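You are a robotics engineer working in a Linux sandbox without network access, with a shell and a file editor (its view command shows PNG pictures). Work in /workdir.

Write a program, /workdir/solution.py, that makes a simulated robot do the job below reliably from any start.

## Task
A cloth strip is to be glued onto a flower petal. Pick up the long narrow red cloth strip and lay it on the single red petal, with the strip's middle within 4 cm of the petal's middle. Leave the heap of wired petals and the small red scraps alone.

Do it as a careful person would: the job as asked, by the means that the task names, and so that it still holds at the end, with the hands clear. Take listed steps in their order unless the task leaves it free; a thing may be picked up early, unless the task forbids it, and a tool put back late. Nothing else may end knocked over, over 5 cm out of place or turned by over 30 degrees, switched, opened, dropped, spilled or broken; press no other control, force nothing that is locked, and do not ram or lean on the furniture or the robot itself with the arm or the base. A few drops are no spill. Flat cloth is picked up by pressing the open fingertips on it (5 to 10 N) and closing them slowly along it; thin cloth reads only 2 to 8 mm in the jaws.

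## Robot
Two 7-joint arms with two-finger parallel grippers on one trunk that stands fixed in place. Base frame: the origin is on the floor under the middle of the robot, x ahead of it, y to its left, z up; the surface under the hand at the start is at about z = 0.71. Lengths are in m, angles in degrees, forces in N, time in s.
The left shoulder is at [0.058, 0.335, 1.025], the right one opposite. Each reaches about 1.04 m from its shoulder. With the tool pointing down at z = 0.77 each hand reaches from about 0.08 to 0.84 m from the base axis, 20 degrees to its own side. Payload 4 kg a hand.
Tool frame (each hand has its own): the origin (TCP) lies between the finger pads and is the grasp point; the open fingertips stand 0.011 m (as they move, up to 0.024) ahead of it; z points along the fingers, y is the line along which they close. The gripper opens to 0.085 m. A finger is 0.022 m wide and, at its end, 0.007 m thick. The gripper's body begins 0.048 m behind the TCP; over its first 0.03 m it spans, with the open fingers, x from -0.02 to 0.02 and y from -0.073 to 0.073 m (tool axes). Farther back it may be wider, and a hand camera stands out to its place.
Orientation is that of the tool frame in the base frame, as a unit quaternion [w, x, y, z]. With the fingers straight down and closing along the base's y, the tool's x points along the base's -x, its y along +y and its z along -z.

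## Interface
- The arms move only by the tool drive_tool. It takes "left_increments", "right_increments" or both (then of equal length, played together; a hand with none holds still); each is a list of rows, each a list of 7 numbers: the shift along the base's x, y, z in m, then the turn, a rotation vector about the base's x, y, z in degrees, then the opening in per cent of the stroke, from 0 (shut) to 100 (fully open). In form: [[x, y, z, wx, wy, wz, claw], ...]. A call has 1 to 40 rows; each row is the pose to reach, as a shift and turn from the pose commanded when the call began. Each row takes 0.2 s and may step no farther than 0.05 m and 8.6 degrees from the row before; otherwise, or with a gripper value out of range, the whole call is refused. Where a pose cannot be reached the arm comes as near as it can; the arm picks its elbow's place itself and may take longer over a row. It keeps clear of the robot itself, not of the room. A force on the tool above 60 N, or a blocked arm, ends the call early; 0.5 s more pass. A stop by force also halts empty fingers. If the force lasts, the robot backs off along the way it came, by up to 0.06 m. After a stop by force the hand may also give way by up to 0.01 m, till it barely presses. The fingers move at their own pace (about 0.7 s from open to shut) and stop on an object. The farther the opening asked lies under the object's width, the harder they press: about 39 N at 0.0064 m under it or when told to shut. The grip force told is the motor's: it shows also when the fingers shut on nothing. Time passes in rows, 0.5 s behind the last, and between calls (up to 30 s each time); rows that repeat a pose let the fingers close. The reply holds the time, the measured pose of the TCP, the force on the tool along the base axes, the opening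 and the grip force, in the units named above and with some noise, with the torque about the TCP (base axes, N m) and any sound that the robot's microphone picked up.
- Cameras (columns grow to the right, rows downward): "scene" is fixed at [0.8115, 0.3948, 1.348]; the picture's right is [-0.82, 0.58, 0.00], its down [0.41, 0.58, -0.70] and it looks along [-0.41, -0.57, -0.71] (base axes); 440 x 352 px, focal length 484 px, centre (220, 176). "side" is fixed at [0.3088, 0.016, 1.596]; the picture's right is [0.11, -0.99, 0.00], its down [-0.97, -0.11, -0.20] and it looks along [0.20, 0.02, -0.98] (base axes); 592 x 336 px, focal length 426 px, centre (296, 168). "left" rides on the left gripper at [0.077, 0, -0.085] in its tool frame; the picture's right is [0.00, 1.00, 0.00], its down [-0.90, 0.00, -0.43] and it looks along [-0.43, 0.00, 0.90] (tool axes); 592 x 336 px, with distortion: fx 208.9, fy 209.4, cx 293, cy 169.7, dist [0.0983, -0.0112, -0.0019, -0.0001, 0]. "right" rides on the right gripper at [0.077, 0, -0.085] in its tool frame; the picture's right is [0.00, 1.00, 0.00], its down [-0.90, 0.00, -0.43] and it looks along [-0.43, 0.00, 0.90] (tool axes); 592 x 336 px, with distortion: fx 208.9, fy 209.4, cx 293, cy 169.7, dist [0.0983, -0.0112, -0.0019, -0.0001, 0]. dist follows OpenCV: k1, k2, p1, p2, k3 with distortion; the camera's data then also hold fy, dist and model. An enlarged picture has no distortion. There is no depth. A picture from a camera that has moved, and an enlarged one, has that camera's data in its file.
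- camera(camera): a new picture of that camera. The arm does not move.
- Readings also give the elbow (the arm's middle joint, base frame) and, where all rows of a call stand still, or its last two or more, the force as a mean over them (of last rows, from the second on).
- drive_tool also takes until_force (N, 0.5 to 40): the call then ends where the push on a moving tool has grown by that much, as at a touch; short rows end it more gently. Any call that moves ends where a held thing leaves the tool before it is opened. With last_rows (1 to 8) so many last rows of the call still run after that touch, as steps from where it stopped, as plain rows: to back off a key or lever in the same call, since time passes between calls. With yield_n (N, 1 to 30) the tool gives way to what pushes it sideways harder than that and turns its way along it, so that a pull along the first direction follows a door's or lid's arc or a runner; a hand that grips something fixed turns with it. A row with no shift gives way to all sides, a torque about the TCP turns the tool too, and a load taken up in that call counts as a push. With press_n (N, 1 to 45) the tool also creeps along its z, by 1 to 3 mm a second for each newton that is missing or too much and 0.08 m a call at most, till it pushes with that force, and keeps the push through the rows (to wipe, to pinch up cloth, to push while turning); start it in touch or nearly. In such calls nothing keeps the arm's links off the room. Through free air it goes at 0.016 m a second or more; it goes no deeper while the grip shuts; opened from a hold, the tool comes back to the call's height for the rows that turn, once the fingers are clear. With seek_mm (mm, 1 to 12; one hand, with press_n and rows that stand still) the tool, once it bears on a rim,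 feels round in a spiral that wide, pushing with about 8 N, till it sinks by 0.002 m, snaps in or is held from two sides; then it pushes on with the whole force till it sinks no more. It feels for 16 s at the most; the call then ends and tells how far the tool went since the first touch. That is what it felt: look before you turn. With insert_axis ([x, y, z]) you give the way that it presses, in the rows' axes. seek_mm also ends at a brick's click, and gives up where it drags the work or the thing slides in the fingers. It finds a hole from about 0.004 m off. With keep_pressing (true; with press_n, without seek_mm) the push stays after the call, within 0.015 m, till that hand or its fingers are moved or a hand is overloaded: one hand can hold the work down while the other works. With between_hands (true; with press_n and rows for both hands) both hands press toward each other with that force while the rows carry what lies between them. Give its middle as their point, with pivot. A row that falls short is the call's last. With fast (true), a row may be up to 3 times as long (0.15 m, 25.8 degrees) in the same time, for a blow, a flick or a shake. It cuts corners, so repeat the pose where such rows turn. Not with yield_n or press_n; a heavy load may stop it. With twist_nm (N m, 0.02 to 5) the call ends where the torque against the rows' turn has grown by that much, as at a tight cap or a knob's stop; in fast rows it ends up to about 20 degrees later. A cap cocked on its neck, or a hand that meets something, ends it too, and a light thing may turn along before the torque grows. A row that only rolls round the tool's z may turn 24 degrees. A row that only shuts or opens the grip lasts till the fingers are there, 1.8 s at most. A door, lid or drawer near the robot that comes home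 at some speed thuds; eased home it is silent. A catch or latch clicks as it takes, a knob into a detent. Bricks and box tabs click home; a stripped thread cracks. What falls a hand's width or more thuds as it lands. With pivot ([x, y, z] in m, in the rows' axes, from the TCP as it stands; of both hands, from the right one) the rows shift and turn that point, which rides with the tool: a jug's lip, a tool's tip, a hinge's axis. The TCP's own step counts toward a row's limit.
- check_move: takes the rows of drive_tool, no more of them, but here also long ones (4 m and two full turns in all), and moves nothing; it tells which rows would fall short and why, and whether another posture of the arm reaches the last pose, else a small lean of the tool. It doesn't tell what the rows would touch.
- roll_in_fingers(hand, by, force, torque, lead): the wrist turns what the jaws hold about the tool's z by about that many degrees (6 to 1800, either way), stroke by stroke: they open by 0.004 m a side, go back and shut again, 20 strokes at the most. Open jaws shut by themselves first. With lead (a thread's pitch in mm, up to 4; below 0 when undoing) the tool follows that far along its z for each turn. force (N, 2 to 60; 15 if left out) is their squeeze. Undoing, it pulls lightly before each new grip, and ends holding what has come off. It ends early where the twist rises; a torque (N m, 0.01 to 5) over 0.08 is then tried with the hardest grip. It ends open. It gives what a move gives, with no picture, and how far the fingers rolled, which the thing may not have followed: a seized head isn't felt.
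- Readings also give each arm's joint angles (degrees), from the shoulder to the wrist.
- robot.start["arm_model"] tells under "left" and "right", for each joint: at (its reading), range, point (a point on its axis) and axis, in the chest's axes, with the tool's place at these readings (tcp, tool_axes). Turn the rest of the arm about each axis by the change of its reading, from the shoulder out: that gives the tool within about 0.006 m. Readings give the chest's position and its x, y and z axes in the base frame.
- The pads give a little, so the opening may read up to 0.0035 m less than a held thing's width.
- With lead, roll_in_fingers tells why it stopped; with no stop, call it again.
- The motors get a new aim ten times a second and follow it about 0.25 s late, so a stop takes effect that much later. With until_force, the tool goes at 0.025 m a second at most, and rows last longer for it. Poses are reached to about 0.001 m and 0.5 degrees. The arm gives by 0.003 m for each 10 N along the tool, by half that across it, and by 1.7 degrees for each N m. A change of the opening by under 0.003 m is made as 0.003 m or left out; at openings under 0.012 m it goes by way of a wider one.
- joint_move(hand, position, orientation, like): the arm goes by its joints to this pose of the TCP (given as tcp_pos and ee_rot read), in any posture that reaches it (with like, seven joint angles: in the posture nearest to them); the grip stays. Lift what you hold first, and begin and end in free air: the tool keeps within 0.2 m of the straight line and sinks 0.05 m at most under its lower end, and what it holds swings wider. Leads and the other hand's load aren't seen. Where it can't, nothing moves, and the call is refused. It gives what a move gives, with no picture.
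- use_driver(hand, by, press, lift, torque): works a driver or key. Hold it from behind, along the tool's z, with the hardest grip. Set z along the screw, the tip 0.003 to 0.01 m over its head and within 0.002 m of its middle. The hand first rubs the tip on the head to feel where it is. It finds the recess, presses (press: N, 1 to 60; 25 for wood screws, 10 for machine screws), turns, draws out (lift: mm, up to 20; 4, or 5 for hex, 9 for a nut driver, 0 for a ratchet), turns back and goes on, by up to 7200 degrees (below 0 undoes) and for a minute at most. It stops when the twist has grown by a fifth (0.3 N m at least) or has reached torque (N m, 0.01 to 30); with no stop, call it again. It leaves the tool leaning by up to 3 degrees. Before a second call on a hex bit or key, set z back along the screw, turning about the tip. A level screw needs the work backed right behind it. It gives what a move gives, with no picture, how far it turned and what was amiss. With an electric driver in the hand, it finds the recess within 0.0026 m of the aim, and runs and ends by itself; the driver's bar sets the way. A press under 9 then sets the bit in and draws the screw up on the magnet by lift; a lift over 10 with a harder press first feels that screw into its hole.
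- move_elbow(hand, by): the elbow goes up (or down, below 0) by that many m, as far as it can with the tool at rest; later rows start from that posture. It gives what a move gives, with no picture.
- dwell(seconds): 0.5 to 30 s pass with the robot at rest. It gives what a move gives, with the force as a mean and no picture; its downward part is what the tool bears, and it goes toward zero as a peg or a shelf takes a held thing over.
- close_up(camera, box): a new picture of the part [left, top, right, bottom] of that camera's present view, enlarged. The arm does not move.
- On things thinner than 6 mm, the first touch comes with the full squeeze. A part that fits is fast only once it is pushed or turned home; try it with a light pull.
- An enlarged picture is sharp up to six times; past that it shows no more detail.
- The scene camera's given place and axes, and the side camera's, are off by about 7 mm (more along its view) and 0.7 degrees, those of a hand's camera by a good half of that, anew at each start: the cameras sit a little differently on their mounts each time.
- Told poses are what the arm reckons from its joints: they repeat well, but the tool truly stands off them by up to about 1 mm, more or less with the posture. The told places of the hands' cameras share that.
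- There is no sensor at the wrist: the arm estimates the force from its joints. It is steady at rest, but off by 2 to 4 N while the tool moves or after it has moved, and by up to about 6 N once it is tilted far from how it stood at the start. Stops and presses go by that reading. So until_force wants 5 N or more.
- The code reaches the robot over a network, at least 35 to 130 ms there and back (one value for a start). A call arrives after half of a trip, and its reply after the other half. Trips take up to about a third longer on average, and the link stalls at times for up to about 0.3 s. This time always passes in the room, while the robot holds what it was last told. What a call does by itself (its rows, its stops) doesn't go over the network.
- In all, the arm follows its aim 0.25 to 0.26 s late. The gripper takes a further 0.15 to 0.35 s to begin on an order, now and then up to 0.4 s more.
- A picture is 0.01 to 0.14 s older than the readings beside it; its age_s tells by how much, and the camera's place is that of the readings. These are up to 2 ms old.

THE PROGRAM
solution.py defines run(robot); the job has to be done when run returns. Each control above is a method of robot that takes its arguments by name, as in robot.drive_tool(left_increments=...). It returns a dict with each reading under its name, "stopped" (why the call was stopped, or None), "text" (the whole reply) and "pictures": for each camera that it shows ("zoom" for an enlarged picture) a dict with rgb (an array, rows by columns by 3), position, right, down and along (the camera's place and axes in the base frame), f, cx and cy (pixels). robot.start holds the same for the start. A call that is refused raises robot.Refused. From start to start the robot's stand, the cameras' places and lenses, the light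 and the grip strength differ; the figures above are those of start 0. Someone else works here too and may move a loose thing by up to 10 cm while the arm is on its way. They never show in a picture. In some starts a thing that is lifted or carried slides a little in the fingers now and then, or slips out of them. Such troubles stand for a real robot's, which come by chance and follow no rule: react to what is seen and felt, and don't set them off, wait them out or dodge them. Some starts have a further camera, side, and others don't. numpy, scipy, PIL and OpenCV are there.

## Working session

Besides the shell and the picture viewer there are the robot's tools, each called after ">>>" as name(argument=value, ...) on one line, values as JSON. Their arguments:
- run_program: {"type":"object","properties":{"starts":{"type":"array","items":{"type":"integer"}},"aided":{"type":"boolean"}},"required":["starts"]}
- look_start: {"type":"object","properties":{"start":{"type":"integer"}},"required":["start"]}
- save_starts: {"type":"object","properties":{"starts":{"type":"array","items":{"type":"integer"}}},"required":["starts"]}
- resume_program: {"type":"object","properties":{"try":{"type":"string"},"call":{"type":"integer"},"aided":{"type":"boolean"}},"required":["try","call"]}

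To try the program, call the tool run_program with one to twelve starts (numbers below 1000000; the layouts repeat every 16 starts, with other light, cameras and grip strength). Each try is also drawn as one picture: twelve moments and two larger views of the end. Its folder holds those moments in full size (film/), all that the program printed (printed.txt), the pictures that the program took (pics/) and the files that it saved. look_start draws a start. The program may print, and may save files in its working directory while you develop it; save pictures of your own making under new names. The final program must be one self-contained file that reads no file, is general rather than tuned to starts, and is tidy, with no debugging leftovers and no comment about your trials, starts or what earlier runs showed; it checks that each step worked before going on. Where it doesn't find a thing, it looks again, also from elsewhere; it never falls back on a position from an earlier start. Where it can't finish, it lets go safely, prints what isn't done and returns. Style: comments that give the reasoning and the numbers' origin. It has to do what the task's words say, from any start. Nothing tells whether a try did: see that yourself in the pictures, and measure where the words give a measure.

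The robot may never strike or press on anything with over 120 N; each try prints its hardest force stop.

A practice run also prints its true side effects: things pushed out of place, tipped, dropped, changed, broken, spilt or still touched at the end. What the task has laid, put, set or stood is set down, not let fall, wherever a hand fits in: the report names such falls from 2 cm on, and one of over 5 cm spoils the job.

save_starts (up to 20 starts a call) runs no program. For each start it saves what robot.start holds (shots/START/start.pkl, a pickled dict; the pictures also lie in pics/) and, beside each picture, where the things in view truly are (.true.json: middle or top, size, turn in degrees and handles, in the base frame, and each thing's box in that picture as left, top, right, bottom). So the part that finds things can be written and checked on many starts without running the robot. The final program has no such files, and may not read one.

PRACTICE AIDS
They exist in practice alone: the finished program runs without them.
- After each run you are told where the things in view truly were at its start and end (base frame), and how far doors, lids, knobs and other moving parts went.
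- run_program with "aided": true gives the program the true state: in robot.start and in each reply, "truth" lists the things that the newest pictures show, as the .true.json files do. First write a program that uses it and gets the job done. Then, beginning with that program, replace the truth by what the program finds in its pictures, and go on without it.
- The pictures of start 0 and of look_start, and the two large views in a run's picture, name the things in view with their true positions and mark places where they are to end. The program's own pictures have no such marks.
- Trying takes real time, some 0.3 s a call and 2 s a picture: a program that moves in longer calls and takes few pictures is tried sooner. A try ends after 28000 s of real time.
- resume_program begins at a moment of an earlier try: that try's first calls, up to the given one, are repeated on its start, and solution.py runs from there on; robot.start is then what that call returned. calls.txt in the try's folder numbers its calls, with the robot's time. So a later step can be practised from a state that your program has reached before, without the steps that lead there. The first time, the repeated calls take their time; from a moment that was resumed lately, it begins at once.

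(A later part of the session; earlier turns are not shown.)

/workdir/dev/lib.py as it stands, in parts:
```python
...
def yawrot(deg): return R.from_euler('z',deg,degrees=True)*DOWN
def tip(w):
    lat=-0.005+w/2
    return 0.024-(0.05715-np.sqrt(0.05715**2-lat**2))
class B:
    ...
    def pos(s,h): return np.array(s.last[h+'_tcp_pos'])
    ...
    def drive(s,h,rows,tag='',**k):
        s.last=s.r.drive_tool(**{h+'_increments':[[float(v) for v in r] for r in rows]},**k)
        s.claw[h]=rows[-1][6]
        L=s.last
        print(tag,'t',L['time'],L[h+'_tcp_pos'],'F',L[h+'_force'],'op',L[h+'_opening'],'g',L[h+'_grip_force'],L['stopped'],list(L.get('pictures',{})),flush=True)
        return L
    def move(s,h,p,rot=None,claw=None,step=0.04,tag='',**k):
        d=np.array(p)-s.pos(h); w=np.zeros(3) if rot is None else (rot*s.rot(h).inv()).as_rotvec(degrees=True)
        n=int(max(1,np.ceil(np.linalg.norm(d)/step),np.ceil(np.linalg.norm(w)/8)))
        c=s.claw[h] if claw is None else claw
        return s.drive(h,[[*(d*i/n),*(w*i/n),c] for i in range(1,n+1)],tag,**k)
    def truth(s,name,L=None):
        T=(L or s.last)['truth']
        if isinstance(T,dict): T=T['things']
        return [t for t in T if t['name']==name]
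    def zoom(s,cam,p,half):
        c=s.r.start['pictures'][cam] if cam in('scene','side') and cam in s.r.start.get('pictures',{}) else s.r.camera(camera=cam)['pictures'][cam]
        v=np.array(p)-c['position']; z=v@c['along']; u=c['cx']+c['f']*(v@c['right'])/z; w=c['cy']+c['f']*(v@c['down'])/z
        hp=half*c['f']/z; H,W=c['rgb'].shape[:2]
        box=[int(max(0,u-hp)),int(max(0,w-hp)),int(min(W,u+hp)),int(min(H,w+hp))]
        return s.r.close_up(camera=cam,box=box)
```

View /workdir/runs/003_start2/film.png

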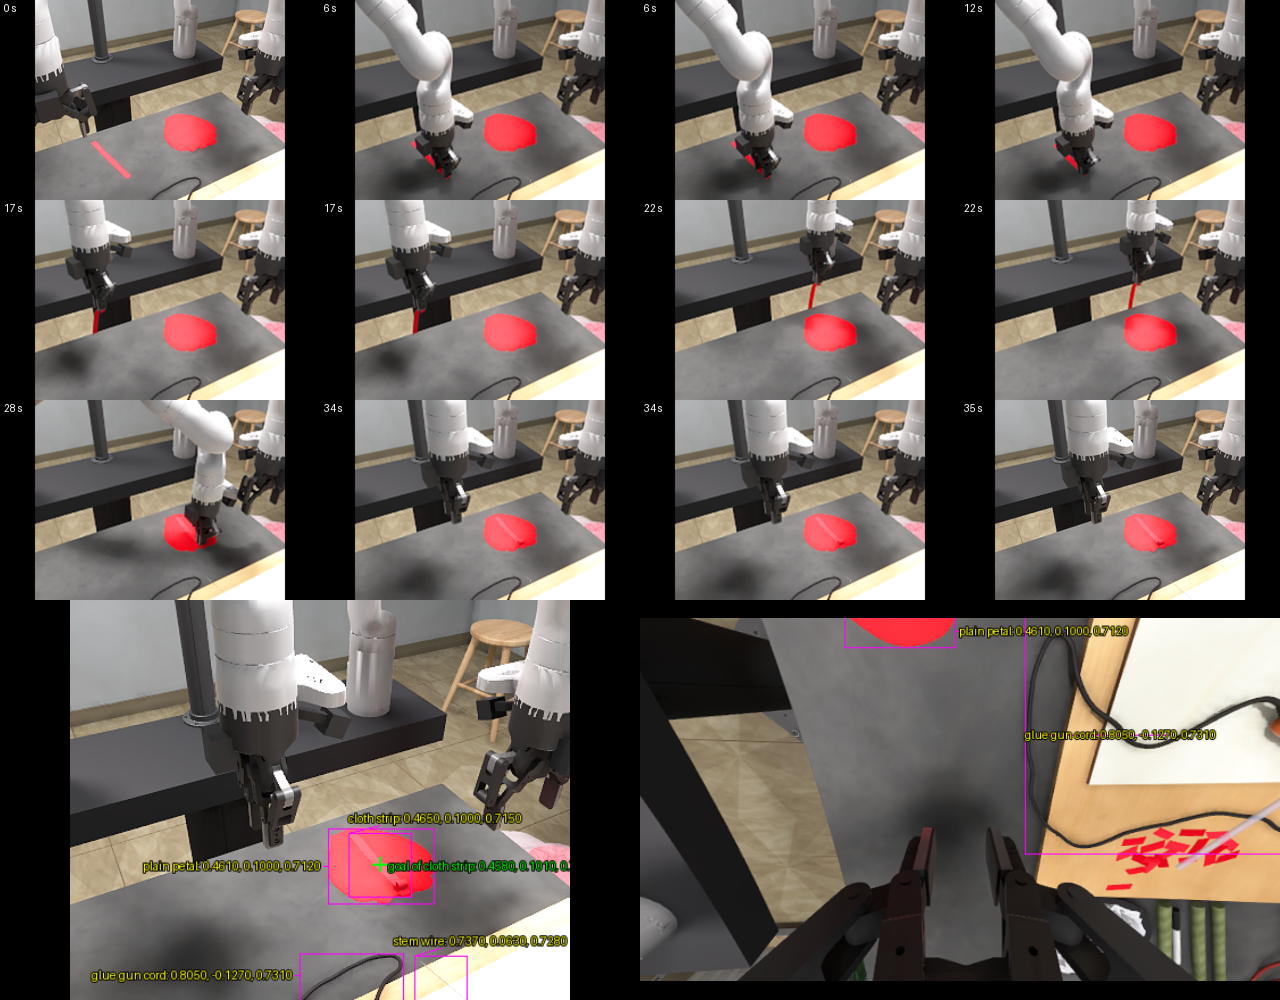

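```bash
cd /workdir; cat > dev/sheet.py <<'E'
import sys,glob,cv2,numpy as np,os
# sheet.py out cols width files...
out,cols,W=sys.argv[1],int(sys.argv[2]),int(sys.argv[3])
ims=[]
for f in sys.argv[4:]:
    im=cv2.imread(f); im=cv2.resize(im,(W,int(W*im.shape[0]/im.shape[1])),interpolation=cv2.INTER_AREA)
    lab=(f.split('/')[-3][-12:]+' ' if f.count('/')>=2 else '')+os.path.basename(f)[:-4]
    cv2.putText(im,lab,(4,14),0,0.45,(0,255,255),1); ims.append(im)
rows=[]
for i in range(0,len(ims),cols):
    r=ims[i:i+cols]; H=max(x.shape[0] for x in r)
    r=[np.pad(x,((0,H-x.shape[0]),(0,0),(0,0))) for x in r]+[np.zeros((H,W,3),np.uint8)]*(cols-len(r))
    rows.append(np.hstack(r))
cv2.imwrite(out,np.vstack(rows))
E
python3 dev/sheet.py dev/a.png 5 330 runs/003_start2/pics/*zoom.png;python3 dev/sheet.py dev/b.png 3 500 runs/003_start2/pics/0*right.png; cat runs/003_start2/pics/046_zoom.json; file runs/003_start2/pics/046_zoom.png
```

```text
{"position": [0.9594, -0.2705, 1.2874], "right": [0.4737, 0.8807, 0.0], "down": [0.5203, -0.2799, -0.8068], "along": [-0.7105, 0.3822, -0.5908], "f": 1050.7, "cx": 107.0, "cy": 50.0, "age_s": 0.045}bash: file: command not found
```

View /workdir/dev/a.png

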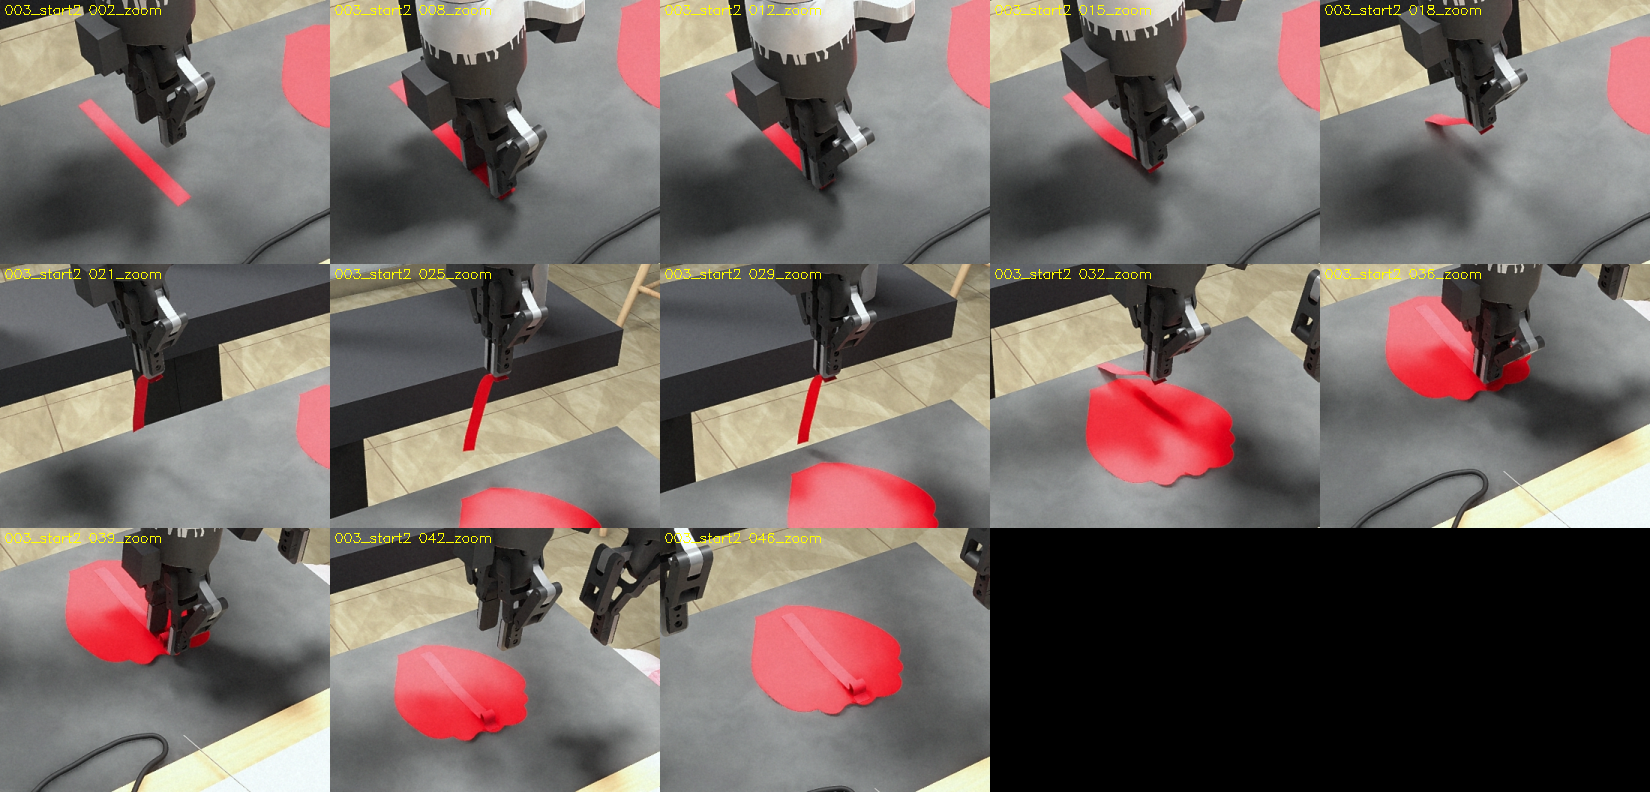

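View /workdir/dev/b.png

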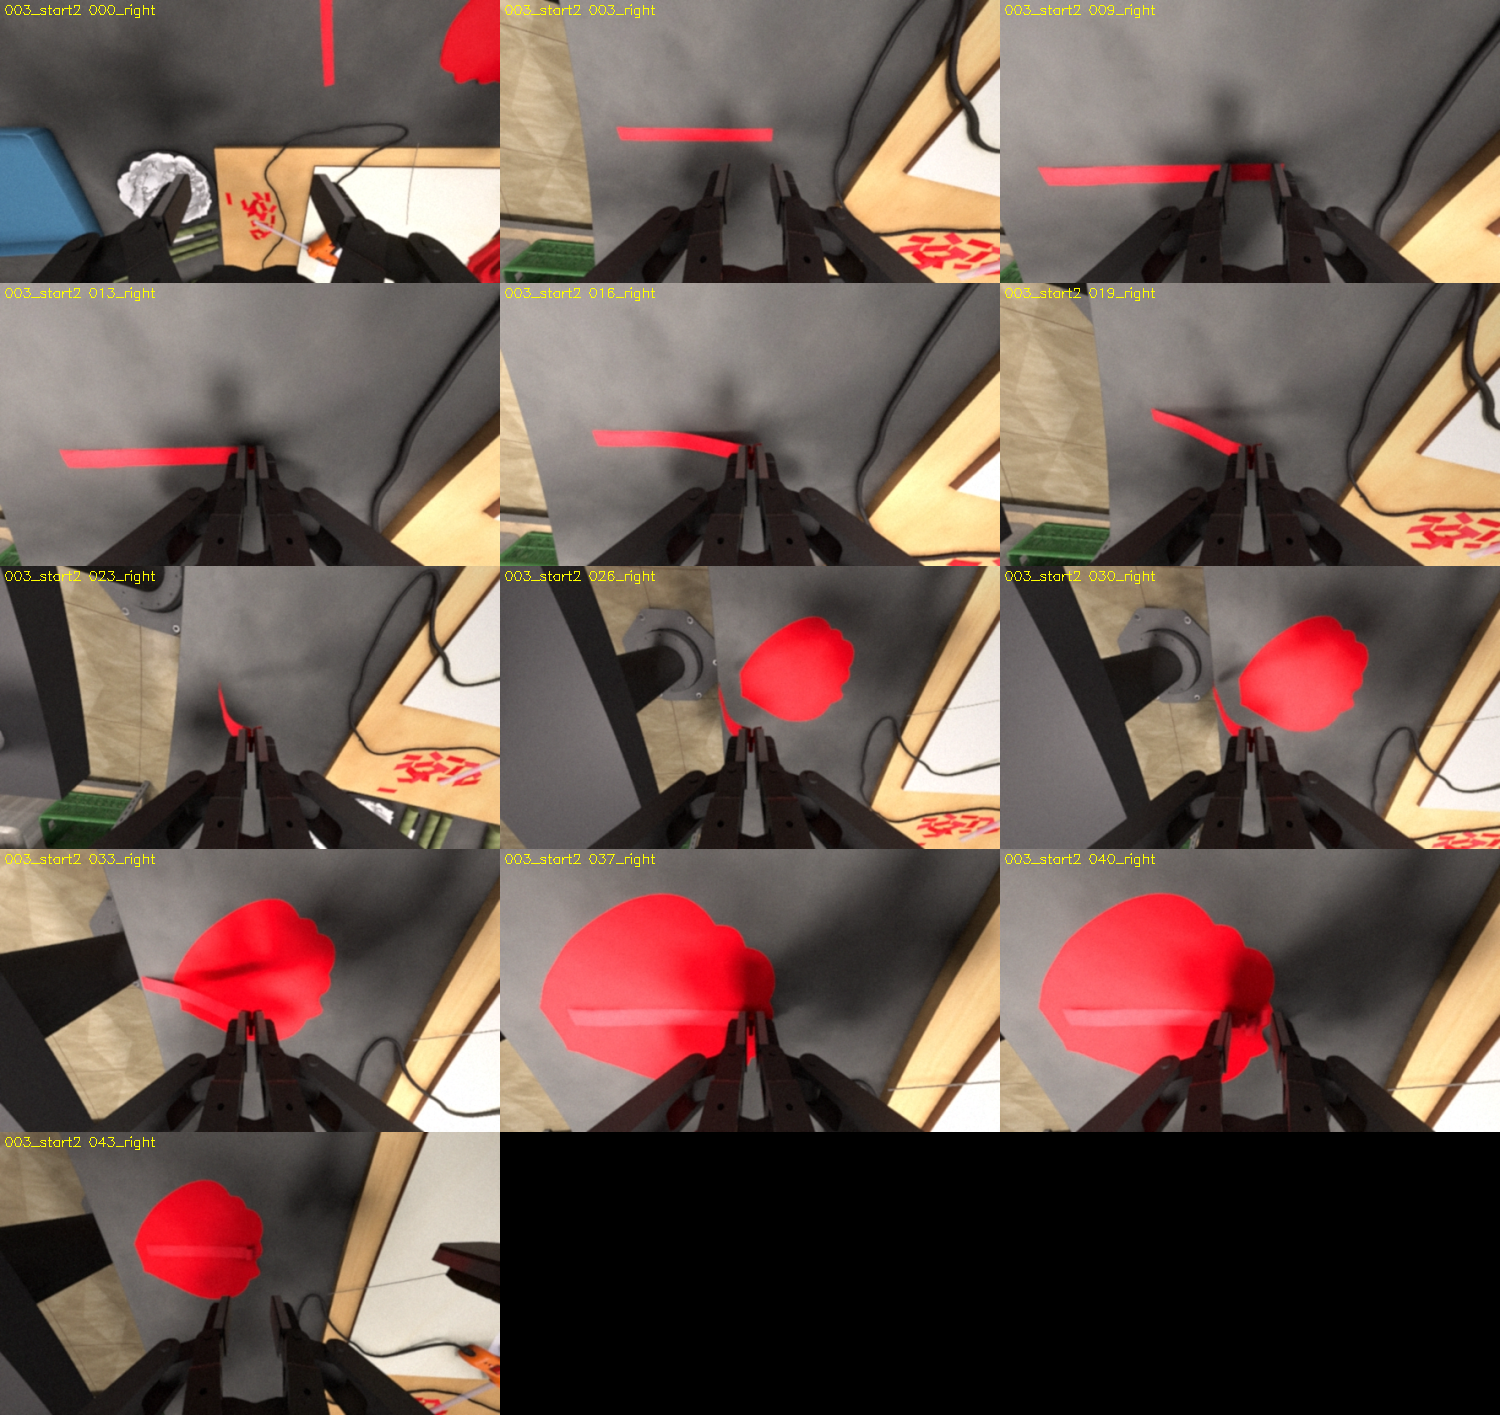

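```bash
cd /workdir; cat >> dev/lib.py <<'E'
def short(b,r):
    o=[]
    for n in('cloth strip','plain petal'):
        for t in b.truth(n,r):
            oc=np.array(t['own_corners'])
            o.append(f"{n[6:]} {t['centre']} top {t['top_z']} open {t['lies_open']} ends {np.round((oc[0]+oc[3])/2,3).tolist()} {np.round((oc[1]+oc[2])/2,3).tolist()}" if n=='cloth strip' else f"petal {t['centre']} top {t['top_z']} {oc[0].tolist()}")
    return ' | '.join(o)
E
cat > dev/e2.py <<'E'
def run(robot):
    b=B(robot); h='right'
    st=b.truth('cloth strip')[0]; pe=b.truth('plain petal')[0]
    c=np.array(st['centre']); oc=np.array(st['own_corners']); d=oc[0]-oc[1]; d[2]=0; d/=np.linalg.norm(d)
    if d[0]<0: d=-d
    yaw=np.degrees(np.arctan2(d[1],d[0]))-90
    g=c; T=0.71
    w=0.03
    def snap(tag):
        r=b.zoom('scene',b.pos(h)-[0,0,0.03],0.12)
        r2=robot.camera(camera='right')
        print('   #',tag,short(b,r2))
    b.move(h,[g[0],g[1],T+0.10],yawrot(yaw),claw=w/0.085*100,tag='over')
    b.move(h,[g[0],g[1],T+tip(w)+0.008],yawrot(yaw),tag='near')
    b.move(h,[g[0],g[1],T+tip(w)-0.008],step=0.002,tag='touch',until_force=5)
    b.drive(h,[[0,0,0,0,0,0,b.claw[h]]]*5,'press',press_n=7)
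    c0=b.claw[h]
    b.drive(h,[[0,0,0,0,0,0,c0*max(0,1-i/8)] for i in range(1,13)],'close',press_n=7)
    snap('closed')
    p=b.pos(h)
    b.move(h,p+[0,0,0.04],step=0.01,tag='lift'); snap('lift4')
    b.move(h,p+[0,0,0.08],step=0.02,tag='lift'); snap('lift8')
    pc=np.array(pe['centre'])
    b.move(h,[pc[0],pc[1],p[2]+0.08],yawrot(-90),step=0.02,tag='carry'); snap('carry')
    b.move(h,[pc[0],pc[1],p[2]+0.03],step=0.005,tag='dn'); snap('dn')
    b.move(h,[pc[0],pc[1],p[2]+0.008],step=0.005,tag='dn'); snap('dn')
    b.move(h,[pc[0],pc[1],p[2]-0.006],step=0.002,tag='touch',until_force=5); snap('touch')
    b.drive(h,[[0,0,0,0,0,0,7+(c0-7)*min(1,i/8)] for i in range(1,11)],'open',press_n=4); snap('open')
    b.move(h,b.pos(h)+[0,0,0.12],step=0.02,tag='up'); snap('up')
    b.move(h,b.pos(h)+[0,-0.2,0.05],step=0.04,tag='away')
    b.zoom('scene',pc,0.12)
E
cat dev/lib.py dev/e2.py > solution.py
```

```text
(no output)
```

>>> run_program(starts=[2], aided=true)

```text
start 2: the program ran to its end; ended at 36 s after 33 calls; force stops 0; side effects: none; picture: runs/004_start2/film.png
truly, at the start (base frame, m): cloth strip middle [0.45, -0.15, 0.711], its own corners [[0.531, -0.121, 0.711], [0.365, -0.165, 0.71], [0.369, -0.179, 0.71], [0.535, -0.135, 0.711]], 100% lying open; plain petal middle [0.461, 0.1, 0.712], its own corners [[0.394, 0.145, 0.71], [0.37, 0.068, 0.71], [0.512, 0.034, 0.71], [0.531, 0.149, 0.71]], 100% lying open; stem wire middle [0.753, 0.282, 0.721], turned -4.0 degrees; stem wire middle [0.75, 0.291, 0.721], turned -5.0 degrees; stem wire middle [0.74, 0.306, 0.721], turned -7.0 degrees; stem wire middle [0.753, 0.288, 0.721], turned -5.0 degrees; stem wire middle [0.739, 0.309, 0.721], turned -7.0 degrees; stem wire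 middle [0.761, 0.279, 0.721], turned -4.0 degrees; stem wire middle [0.75, 0.3, 0.721], turned -6.0 degrees; stem wire middle [0.742, 0.312, 0.721], turned -7.0 degrees; stem wire middle [0.75, 0.303, 0.721], turned -7.0 degrees; stem wire middle [0.761, 0.285, 0.721], turned -4.0 degrees; stem wire middle [0.756, 0.294, 0.721], turned -6.0 degrees; stem wire middle [0.756, 0.297, 0.721], turned -6.0 degrees; stem wire middle [0.737, 0.063, 0.728], turned -166.0 degrees; cloth offcut middle [0.772, -0.242, 0.721], its own corners [[0.761, -0.258, 0.72], [0.784, -0.242, 0.721], [0.783, -0.227, 0.72], [0.76, -0.243, 0.72]], 100% lying open
truly, at the end (base frame, m): cloth strip middle [0.463, 0.101, 0.713], its own corners [[0.548, 0.108, 0.711], [0.378, 0.11, 0.711], [0.377, 0.095, 0.711], [0.548, 0.093, 0.711]], 100% lying open; plain petal middle [0.462, 0.1, 0.712], its own corners [[0.394, 0.145, 0.71], [0.37, 0.068, 0.71], [0.512, 0.033, 0.71], [0.532, 0.149, 0.71]], 100% lying open; stem wire middle [0.753, 0.282, 0.721], turned -4.0 degrees; stem wire middle [0.75, 0.291, 0.721], turned -5.0 degrees; stem wire middle [0.74, 0.306, 0.721], turned -7.0 degrees; stem wire middle [0.753, 0.288, 0.721], turned -5.0 degrees; stem wire middle [0.739, 0.309, 0.721], turned -7.0 degrees; stem wire middle [0.761, 0.279, 0.721], turned -4.0 degrees; stem wire middle [0.75, 0.3, 0.721], turned -6.0 degrees; stem wire middle [0.742, 0.312, 0.721], turned -7.0 degrees; stem wire middle [0.75, 0.303, 0.721], turned -7.0 degrees; stem wire middle [0.761, 0.285, 0.721], turned -4.0 degrees; stem wire middle [0.756, 0.294, 0.721], turned -6.0 degrees; stem wire middle [0.756, 0.297, 0.721], turned -6.0 degrees; stem wire middle [0.737, 0.063, 0.728], turned -166.0 degrees;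 ceramic work tile middle [0.888, 0.07, 0.723], turned -90.0 degrees
1, 0.7344] F [-0.4, 0.3, 7.4] op 0.0304 g 0.9 None []
close t 10.6 [0.4512, -0.1488, 0.735] F [-0.8, -0.9, 7.5] op 0.0018 g 29.7 None []
   # closed strip [0.452, -0.149, 0.712] top 0.718 open 1.0 ends [0.525, -0.129, 0.711] [0.378, -0.169, 0.71] | petal [0.461, 0.1, 0.712] top 0.715 [0.394, 0.145, 0.71]
lift t 12.4 [0.4496, -0.1496, 0.7718] F [-0.3, -0.2, -1.6] op 0.0018 g 30.2 None []
   # lift4 strip [0.449, -0.15, 0.735] top 0.755 open 1.0 ends [0.516, -0.132, 0.711] [0.378, -0.168, 0.727] | petal [0.461, 0.1, 0.712] top 0.715 [0.394, 0.145, 0.71]
lift t 13.9 [0.4514, -0.1487, 0.8145] F [-1.4, -0.7, -0.8] op 0.0018 g 29.8 None []
   # lift8 strip [0.447, -0.15, 0.771] top 0.798 open 0.86 ends [0.496, -0.136, 0.729] [0.382, -0.167, 0.764] | petal [0.461, 0.1, 0.712] top 0.715 [0.394, 0.145, 0.71]
carry t 17.3 [0.4612, 0.0999, 0.8146] F [-1.4, -0.7, -2.2] op 0.0018 g 30.2 None []
   # carry strip [0.456, 0.1, 0.773] top 0.798 open 0.85 ends [0.509, 0.1, 0.73] [0.388, 0.1, 0.767] | petal [0.461, 0.1, 0.712] top 0.715 [0.394, 0.145, 0.71]
dn t 20.1 [0.4606, 0.0995, 0.7652] F [-0.6, 0.0, -0.9] op 0.0018 g 29.7 None []
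   # dn strip [0.46, 0.1, 0.73] top 0.749 open 1.0 ends [0.533, 0.1, 0.713] [0.387, 0.1, 0.718] | petal [0.461, 0.1, 0.712] top 0.715 [0.394, 0.145, 0.71]
dn t 21.9 [0.4614, 0.1006, 0.7429] F [-1.2, -1.6, -0.5] op 0.0018 g 29.6 None []
   # dn strip [0.462, 0.1, 0.716] top 0.727 open 1.0 ends [0.539, 0.1, 0.713] [0.385, 0.101, 0.711] | petal [0.461, 0.1, 0.712] top 0.715 [0.394, 0.145, 0.71]
touch t 23.9 [0.4616, 0.1008, 0.7354] F [-0.7, -3.5, 0.7] op 0.0018 g 30.2 stopped in row 6 (right hand): the force on the tool changed by as much as was asked; the commanded pose now lies on the row's line, as far along as the tool got []
   # touch strip [0.462, 0.101, 0.713] top 0.719 open 1.0 ends [0.539, 0.1, 0.713] [0.384, 0.102, 0.711] | petal [0.462, 0.1, 0.711] top 0.715 [0.394, 0.146, 0.71]
open t 31.6 [0.4612, 0.1006, 0.7346] F [-0.8, -2.6, 4.0] op 0.0304 g 0.1 None []
   # open strip [0.463, 0.101, 0.711] top 0.713 open 1.0 ends [0.549, 0.102, 0.712] [0.377, 0.103, 0.711] | petal [0.462, 0.1, 0.711] top 0.714 [0.394, 0.145, 0.71]
up t 33.6 [0.4613, 0.1001, 0.8538] F [0.0, -0.1, -1.6] op 0.0304 g 0.1 None []
   # up strip [0.463, 0.101, 0.713] top 0.717 open 1.0 ends [0.548, 0.1, 0.711] [0.378, 0.103, 0.711] | petal [0.462, 0.1, 0.712] top 0.715 [0.394, 0.145, 0.71]
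away t 35.6 [0.4604, -0.1, 0.9033] F [-0.2, -1.9, -1.5] op 0.0304 g 0.0 None []
```

```bash
cd /workdir; python3 dev/sheet.py dev/a.png 4 400 runs/004_start2/pics/*zoom.png;python3 dev/sheet.py dev/b.png 3 500 runs/004_start2/pics/0*right.png; head -5 runs/004_start2/printed.txt
```

```text
over t 2.6 [0.45, -0.1508, 0.8096] F [0.1, 0.7, -1.4] op 0.0301 g 0.0 None []
near t 3.6 [0.4504, -0.1491, 0.7412] F [-0.7, 0.0, -0.4] op 0.0301 g 0.0 None []
touch t 5.4 [0.4507, -0.1492, 0.7346] F [0.0, 0.4, -0.5] op 0.0304 g 0.1 stopped in row 6 (right hand): the force on the tool changed by as much as was asked; the commanded pose now lies on the row's line, as far along as the tool got []
press t 7.0 [0.451, -0.1491, 0.7344] F [-0.4, 0.3, 7.4] op 0.0304 g 0.9 None []
close t 10.6 [0.4512, -0.1488, 0.735] F [-0.8, -0.9, 7.5] op 0.0018 g 29.7 None []
```

View /workdir/dev/a.png

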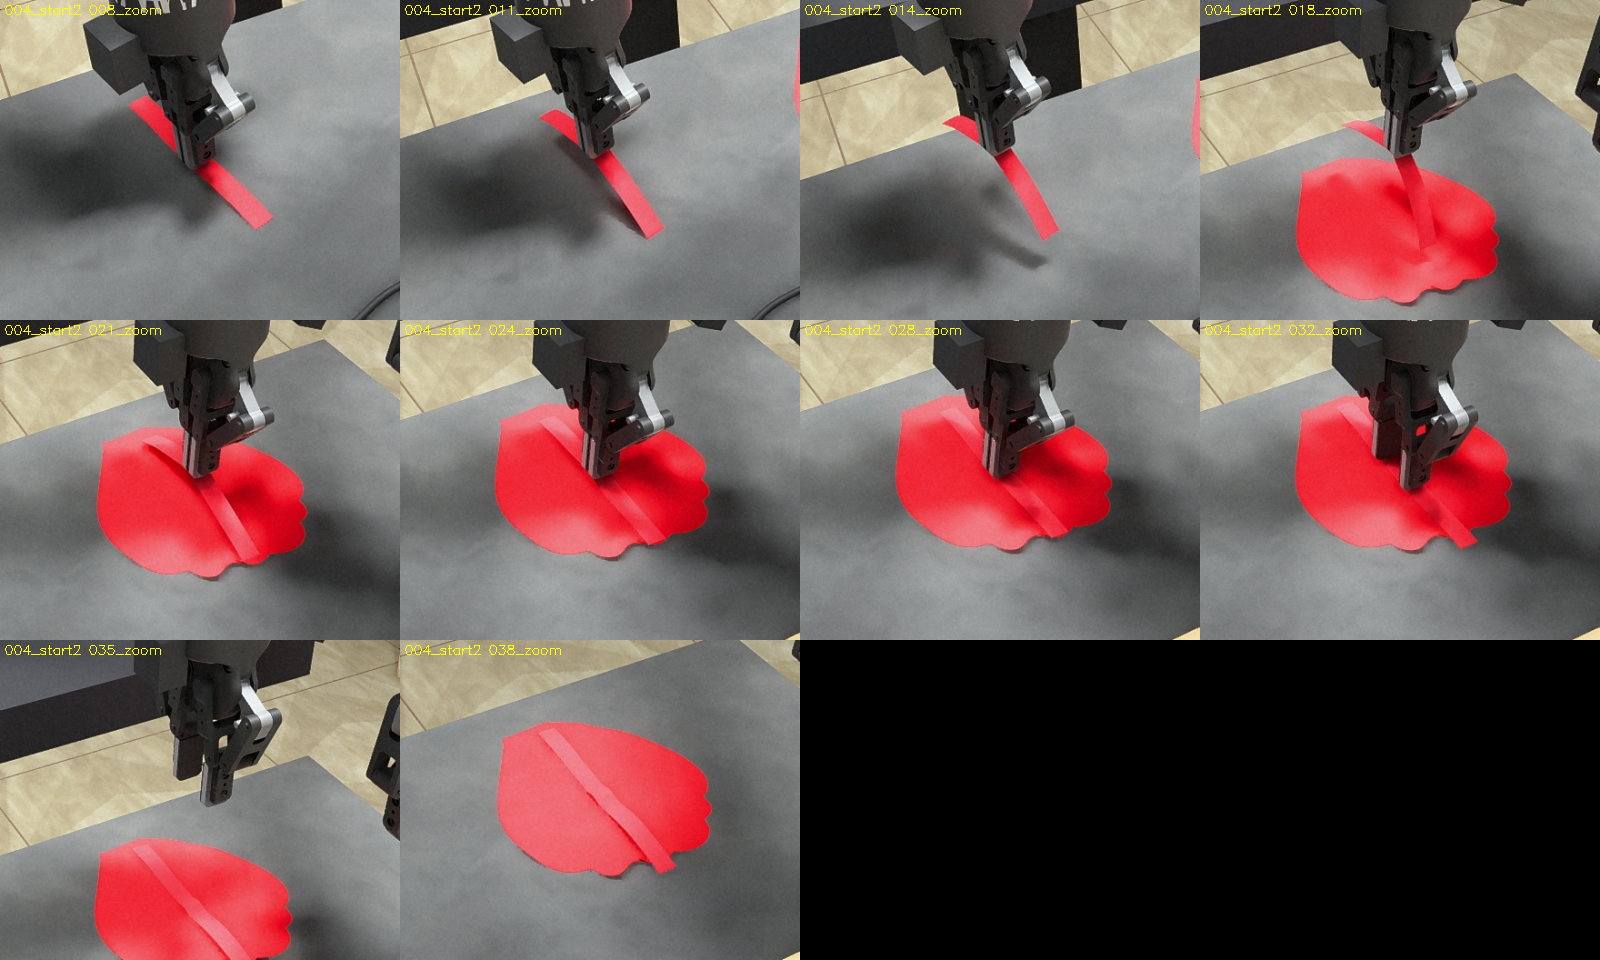

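View /workdir/dev/b.png

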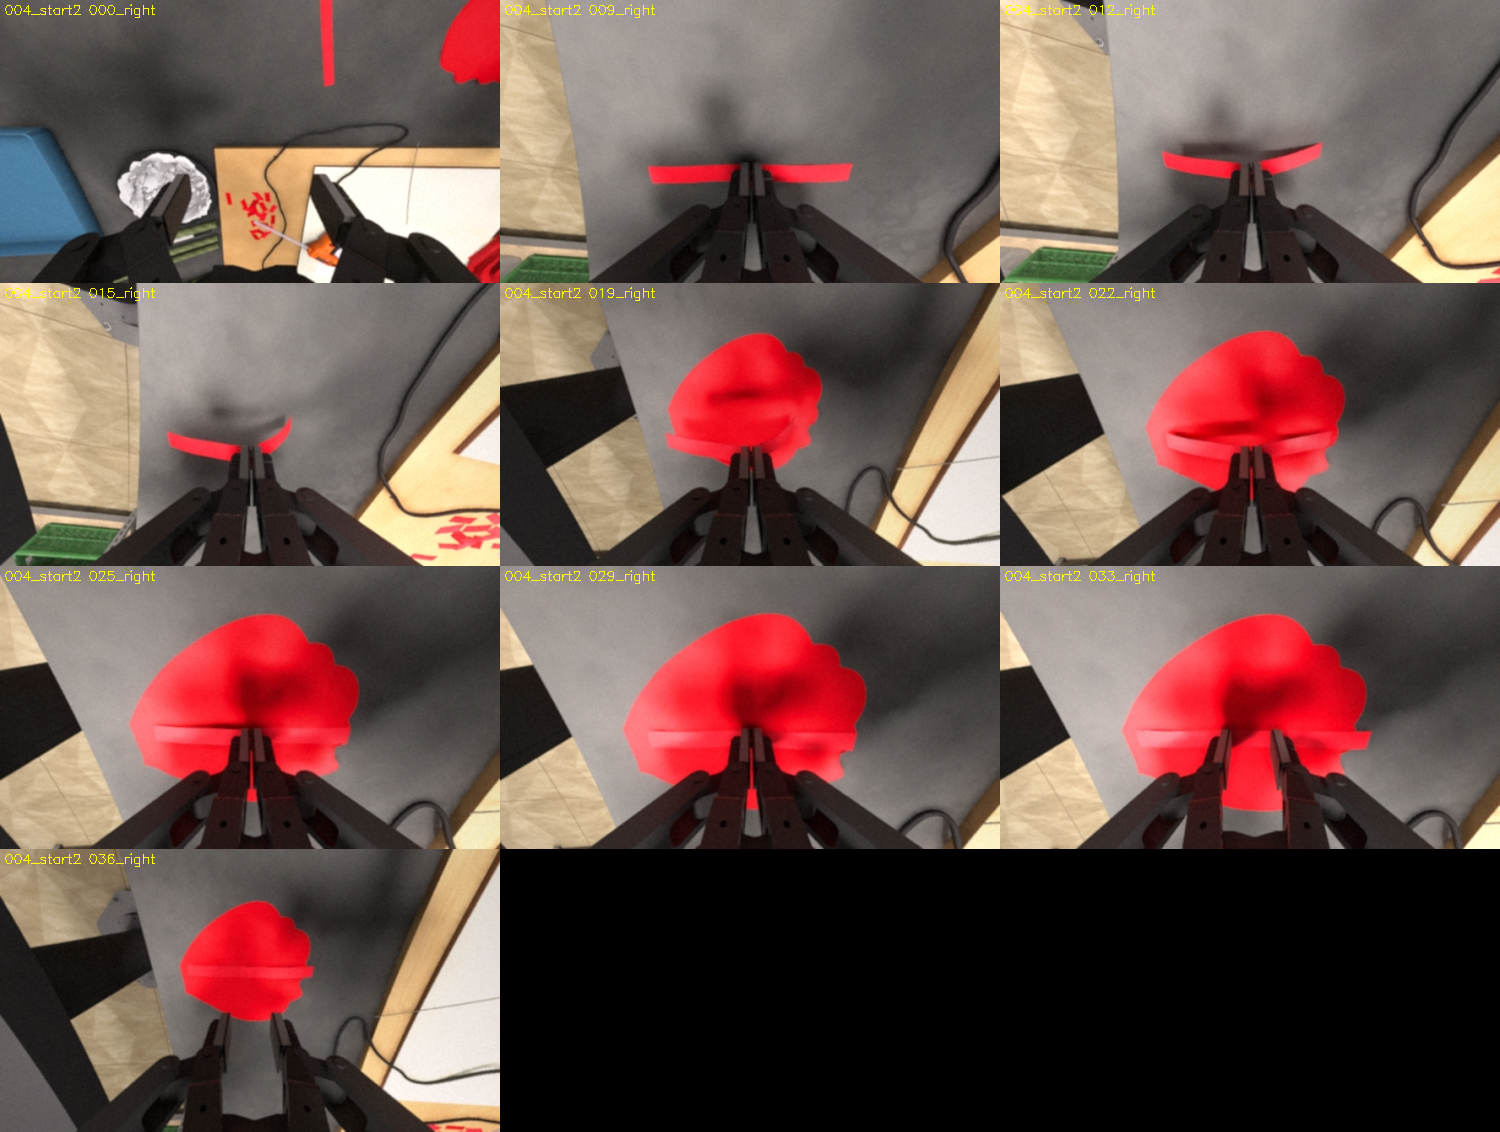

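```bash
cd /workdir; cat > dev/e3.py <<'E'
def run(robot):
    b=B(robot); h='right'
    st=b.truth('cloth strip')[0]; pe=b.truth('plain petal')[0]
    c=np.array(st['centre']); oc=np.array(st['own_corners']); d=oc[0]-oc[1]; d[2]=0; d/=np.linalg.norm(d)
    if d[0]<0: d=-d
    yaw=np.degrees(np.arctan2(d[1],d[0]))-90
    g=c; T=0.71
    def snap(tag):
        r=b.zoom('scene',b.pos(h)-[0,0,0.03],0.12)
        r2=robot.camera(camera='right')
        print('   #',tag,short(b,r2))
    b.move('left',[0.38,0.38,1.0],tag='park'); robot.camera(camera='left')
    def pinch(g,yaw,w):
        b.move(h,[g[0],g[1],T+0.10],yawrot(yaw),claw=w/0.085*100,tag='over')
        b.move(h,[g[0],g[1],T+tip(w)+0.012],yawrot(yaw),tag='near')
        b.move(h,[g[0],g[1],T+tip(w)-0.008],step=0.002,tag='touch',until_force=5)
        b.drive(h,[[0,0,0,0,0,0,b.claw[h]]]*5,'press',press_n=7)
        c0=b.claw[h]; n=int(w/0.004)
        b.drive(h,[[0,0,0,0,0,0,c0*max(0,1-i/n)] for i in range(1,n+4)],'close',press_n=7)
        snap('closed')
        return c0,n
    c0,n=pinch(g,yaw,0.055)
    p=b.pos(h)
    b.move(h,p+[0,0,0.03],step=0.01,tag='lift'); snap('lift3')
    b.move(h,p+[0,0,0.055],step=0.01,tag='lift'); snap('lift5.5')
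    pc=np.array(pe['centre'])
    b.move(h,[pc[0],pc[1],p[2]+0.055],yawrot(-90),step=0.02,tag='carry'); snap('carry'); robot.camera(camera='left')
    b.move(h,[pc[0],pc[1],p[2]+0.008],step=0.005,tag='dn'); snap('dn'); robot.camera(camera='left')
    b.move(h,[pc[0],pc[1],p[2]-0.006],step=0.002,tag='touch',until_force=5)
    b.drive(h,[[0,0,0,0,0,0,7+(c0-7)*min(1,i/n)] for i in range(1,n+2)],'open',press_n=4); snap('open')
    b.move(h,b.pos(h)+[0,0,0.12],step=0.02,tag='up'); snap('up'); robot.camera(camera='left')
    pinch(pc,-90,0.03)
    p=b.pos(h)
    b.move(h,p+[0,0,0.03],step=0.01,tag='lift'); snap('lift3')
E
cat dev/lib.py dev/e3.py > solution.py
```

```text
(no output)
```

>>> run_program(starts=[2], aided=true)

```text
start 2: the program ran to its end; ended at 52 s after 41 calls; force stops 0; side effects: strip is still touched; picture: runs/005_start2/film.png
truly, at the start (base frame, m): cloth strip middle [0.45, -0.15, 0.711], its own corners [[0.531, -0.121, 0.711], [0.365, -0.165, 0.71], [0.369, -0.179, 0.71], [0.535, -0.135, 0.711]], 100% lying open; plain petal middle [0.461, 0.1, 0.712], its own corners [[0.394, 0.145, 0.71], [0.37, 0.068, 0.71], [0.512, 0.034, 0.71], [0.531, 0.149, 0.71]], 100% lying open; stem wire middle [0.753, 0.282, 0.721], turned -4.0 degrees; stem wire middle [0.75, 0.291, 0.721], turned -5.0 degrees; stem wire middle [0.74, 0.306, 0.721], turned -7.0 degrees; stem wire middle [0.753, 0.288, 0.721], turned -5.0 degrees; stem wire middle [0.739, 0.309, 0.721], turned -7.0 degrees; stem wire middle [0.761, 0.279, 0.721], turned -4.0 degrees; stem wire middle [0.75, 0.3, 0.721], turned -6.0 degrees; stem wire middle [0.742, 0.312, 0.721], turned -7.0 degrees; stem wire middle [0.75, 0.303, 0.721], turned -7.0 degrees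; stem wire middle [0.761, 0.285, 0.721], turned -4.0 degrees; stem wire middle [0.756, 0.294, 0.721], turned -6.0 degrees; stem wire middle [0.756, 0.297, 0.721], turned -6.0 degrees; stem wire middle [0.737, 0.063, 0.728], turned -166.0 degrees; cloth offcut middle [0.772, -0.242, 0.721], its own corners [[0.761, -0.258, 0.72], [0.784, -0.242, 0.721], [0.783, -0.227, 0.72], [0.76, -0.243, 0.72]], 100% lying open
truly, at the end (base frame, m): cloth strip middle [0.462, 0.099, 0.734], its own corners [[0.528, 0.107, 0.726], [0.394, 0.106, 0.731], [0.394, 0.091, 0.731], [0.529, 0.092, 0.726]], 95% lying open; plain petal middle [0.448, 0.099, 0.711], its own corners [[0.381, 0.144, 0.71], [0.357, 0.067, 0.71], [0.5, 0.033, 0.711], [0.518, 0.149, 0.71]], 100% lying open; stem wire middle [0.737, 0.063, 0.728], turned -166.0 degrees; stem wire middle [0.753, 0.282, 0.721], turned -4.0 degrees; stem wire middle [0.75, 0.291, 0.721], turned -5.0 degrees; stem wire middle [0.74, 0.306, 0.721], turned -7.0 degrees; stem wire middle [0.753, 0.288, 0.721], turned -5.0 degrees; stem wire middle [0.739, 0.309, 0.721], turned -7.0 degrees; stem wire middle [0.761, 0.279, 0.721], turned -4.0 degrees; stem wire middle [0.75, 0.3, 0.721], turned -6.0 degrees; stem wire middle [0.742, 0.312, 0.721], turned -7.0 degrees; stem wire middle [0.761, 0.285, 0.721], turned -4.0 degrees; stem wire middle [0.75, 0.303, 0.721], turned -7.0 degrees; stem wire middle [0.756, 0.297, 0.721], turned -6.0 degrees; glue gun cord middle [0.805, -0.127, 0.731]; ceramic work tile middle [0.888, 0.07, 0.723], turned -90.0 degrees
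 0.71] | petal [0.461, 0.1, 0.712] top 0.715 [0.394, 0.145, 0.71]
lift t 24.9 [0.4507, -0.149, 0.7897] F [0.3, -1.7, -1.2] op 0.0018 g 42.6 None []
   # lift5.5 strip [0.45, -0.149, 0.755] top 0.791 open 0.69 ends [0.493, -0.137, 0.724] [0.405, -0.162, 0.729] | petal [0.461, 0.1, 0.712] top 0.715 [0.394, 0.145, 0.71]
carry t 28.3 [0.461, 0.0996, 0.7899] F [-0.7, -0.7, -0.2] op 0.0018 g 42.7 None []
   # carry strip [0.46, 0.101, 0.755] top 0.791 open 0.68 ends [0.505, 0.102, 0.724] [0.412, 0.1, 0.73] | petal [0.461, 0.1, 0.712] top 0.715 [0.394, 0.145, 0.71]
dn t 31.2 [0.4605, 0.101, 0.7423] F [-1.9, 1.4, -0.7] op 0.0018 g 42.6 None []
   # dn strip [0.461, 0.101, 0.719] top 0.744 open 0.83 ends [0.521, 0.102, 0.714] [0.402, 0.1, 0.712] | petal [0.461, 0.1, 0.712] top 0.715 [0.394, 0.145, 0.71]
touch t 33.6 [0.4615, 0.1003, 0.7352] F [-2.5, -0.4, -0.8] op 0.0018 g 42.4 stopped in row 7 (right hand): the force on the tool changed by as much as was asked; the commanded pose now lies on the row's line, as far along as the tool got []
open t 37.5 [0.4613, 0.1001, 0.7311] F [-1.5, -1.7, 3.7] op 0.0549 g 0.3 None []
   # open strip [0.459, 0.1, 0.712] top 0.719 open 1.0 ends [0.544, 0.102, 0.711] [0.375, 0.1, 0.711] | petal [0.445, 0.1, 0.711] top 0.713 [0.378, 0.145, 0.71]
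up t 39.5 [0.461, 0.0996, 0.8495] F [0.5, -0.7, -0.8] op 0.0549 g 0.1 None []
   # up strip [0.461, 0.1, 0.715] top 0.728 open 1.0 ends [0.542, 0.1, 0.711] [0.38, 0.1, 0.712] | petal [0.445, 0.1, 0.711] top 0.714 [0.378, 0.145, 0.71]
over t 41.1 [0.4607, 0.1004, 0.8096] F [0.2, -2.2, -0.7] op 0.0301 g 0.1 None []
near t 42.1 [0.4612, 0.1001, 0.7448] F [-1.4, 0.5, -1.6] op 0.0301 g 0.0 None []
touch t 44.2 [0.4613, 0.0998, 0.7348] F [-0.2, 0.4, 0.4] op 0.0301 g 0.1 stopped in row 8 (right hand): the force on the tool changed by as much as was asked; the commanded pose now lies on the row's line, as far along as the tool got []
press t 45.9 [0.462, 0.1008, 0.7346] F [-0.7, -0.5, 7.4] op 0.0301 g 0.5 None []
close t 50.6 [0.4619, 0.1013, 0.7351] F [-1.6, -0.2, 7.9] op 0.0018 g 42.7 None []
   # closed strip [0.463, 0.101, 0.725] top 0.747 open 0.83 ends [0.523, 0.1, 0.737] [0.406, 0.102, 0.747] | petal [0.449, 0.101, 0.713] top 0.73 [0.383, 0.146, 0.71]
lift t 52.2 [0.461, 0.0998, 0.76] F [-0.5, -1.1, -1.4] op 0.0018 g 42.6 None []
   # lift3 strip [0.461, 0.099, 0.734] top 0.752 open 0.95 ends [0.528, 0.1, 0.726] [0.394, 0.098, 0.73] | petal [0.448, 0.099, 0.711] top 0.714 [0.381, 0.144, 0.71]
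```

```bash
cd /workdir; D=$(ls -d runs/* | tail -1); python3 dev/sheet.py dev/a.png 4 400 $D/pics/*zoom.png;python3 dev/sheet.py dev/b.png 3 500 $D/pics/0*right.png $D/pics/0*left.png; cut -c1-190 $D/printed.txt
```

```text
park t 2.4 [0.3797, 0.3799, 0.9997] F [2.0, -1.1, 2.1] op 0.0851 g 0.0 None []
over t 5.1 [0.4502, -0.1501, 0.8105] F [0.1, -0.4, -0.8] op 0.0553 g 0.0 None []
near t 6.3 [0.4497, -0.15, 0.7412] F [0.2, -0.6, -0.6] op 0.0553 g 0.1 None []
touch t 8.3 [0.4505, -0.1496, 0.7308] F [-0.8, -0.8, 0.7] op 0.0553 g 0.2 stopped in row 7 (right hand): the force on the tool changed by as much as was asked; the commanded pose now lies on
press t 9.9 [0.4505, -0.1495, 0.7306] F [-0.7, -1.4, 6.7] op 0.0556 g 1.2 None []
close t 21.9 [0.4506, -0.1494, 0.735] F [-2.3, 0.1, 6.6] op 0.0018 g 42.3 None []
   # closed strip [0.451, -0.149, 0.714] top 0.736 open 0.84 ends [0.508, -0.134, 0.711] [0.393, -0.164, 0.71] | petal [0.461, 0.1, 0.712] top 0.715 [0.394, 0.145, 0.71]
lift t 23.5 [0.4502, -0.1505, 0.7617] F [-0.7, -3.4, 0.6] op 0.0018 g 42.8 None []
   # lift3 strip [0.451, -0.15, 0.731] top 0.762 open 0.78 ends [0.503, -0.136, 0.711] [0.398, -0.164, 0.71] | petal [0.461, 0.1, 0.712] top 0.715 [0.394, 0.145, 0.71]
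lift t 24.9 [0.4507, -0.149, 0.7897] F [0.3, -1.7, -1.2] op 0.0018 g 42.6 None []
   # lift5.5 strip [0.45, -0.149, 0.755] top 0.791 open 0.69 ends [0.493, -0.137, 0.724] [0.405, -0.162, 0.729] | petal [0.461, 0.1, 0.712] top 0.715 [0.394, 0.145, 0.71]
carry t 28.3 [0.461, 0.0996, 0.7899] F [-0.7, -0.7, -0.2] op 0.0018 g 42.7 None []
   # carry strip [0.46, 0.101, 0.755] top 0.791 open 0.68 ends [0.505, 0.102, 0.724] [0.412, 0.1, 0.73] | petal [0.461, 0.1, 0.712] top 0.715 [0.394, 0.145, 0.71]
dn t 31.2 [0.4605, 0.101, 0.7423] F [-1.9, 1.4, -0.7] op 0.0018 g 42.6 None []
   # dn strip [0.461, 0.101, 0.719] top 0.744 open 0.83 ends [0.521, 0.102, 0.714] [0.402, 0.1, 0.712] | petal [0.461, 0.1, 0.712] top 0.715 [0.394, 0.145, 0.71]
touch t 33.6 [0.4615, 0.1003, 0.7352] F [-2.5, -0.4, -0.8] op 0.0018 g 42.4 stopped in row 7 (right hand): the force on the tool changed by as much as was asked; the commanded pose now lies 
open t 37.5 [0.4613, 0.1001, 0.7311] F [-1.5, -1.7, 3.7] op 0.0549 g 0.3 None []
   # open strip [0.459, 0.1, 0.712] top 0.719 open 1.0 ends [0.544, 0.102, 0.711] [0.375, 0.1, 0.711] | petal [0.445, 0.1, 0.711] top 0.713 [0.378, 0.145, 0.71]
up t 39.5 [0.461, 0.0996, 0.8495] F [0.5, -0.7, -0.8] op 0.0549 g 0.1 None []
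   # up strip [0.461, 0.1, 0.715] top 0.728 open 1.0 ends [0.542, 0.1, 0.711] [0.38, 0.1, 0.712] | petal [0.445, 0.1, 0.711] top 0.714 [0.378, 0.145, 0.71]
over t 41.1 [0.4607, 0.1004, 0.8096] F [0.2, -2.2, -0.7] op 0.0301 g 0.1 None []
near t 42.1 [0.4612, 0.1001, 0.7448] F [-1.4, 0.5, -1.6] op 0.0301 g 0.0 None []
touch t 44.2 [0.4613, 0.0998, 0.7348] F [-0.2, 0.4, 0.4] op 0.0301 g 0.1 stopped in row 8 (right hand): the force on the tool changed by as much as was asked; the commanded pose now lies on 
press t 45.9 [0.462, 0.1008, 0.7346] F [-0.7, -0.5, 7.4] op 0.0301 g 0.5 None []
close t 50.6 [0.4619, 0.1013, 0.7351] F [-1.6, -0.2, 7.9] op 0.0018 g 42.7 None []
   # closed strip [0.463, 0.101, 0.725] top 0.747 open 0.83 ends [0.523, 0.1, 0.737] [0.406, 0.102, 0.747] | petal [0.449, 0.101, 0.713] top 0.73 [0.383, 0.146, 0.71]
lift t 52.2 [0.461, 0.0998, 0.76] F [-0.5, -1.1, -1.4] op 0.0018 g 42.6 None []
   # lift3 strip [0.461, 0.099, 0.734] top 0.752 open 0.95 ends [0.528, 0.1, 0.726] [0.394, 0.098, 0.73] | petal [0.448, 0.099, 0.711] top 0.714 [0.381, 0.144, 0.71]
```

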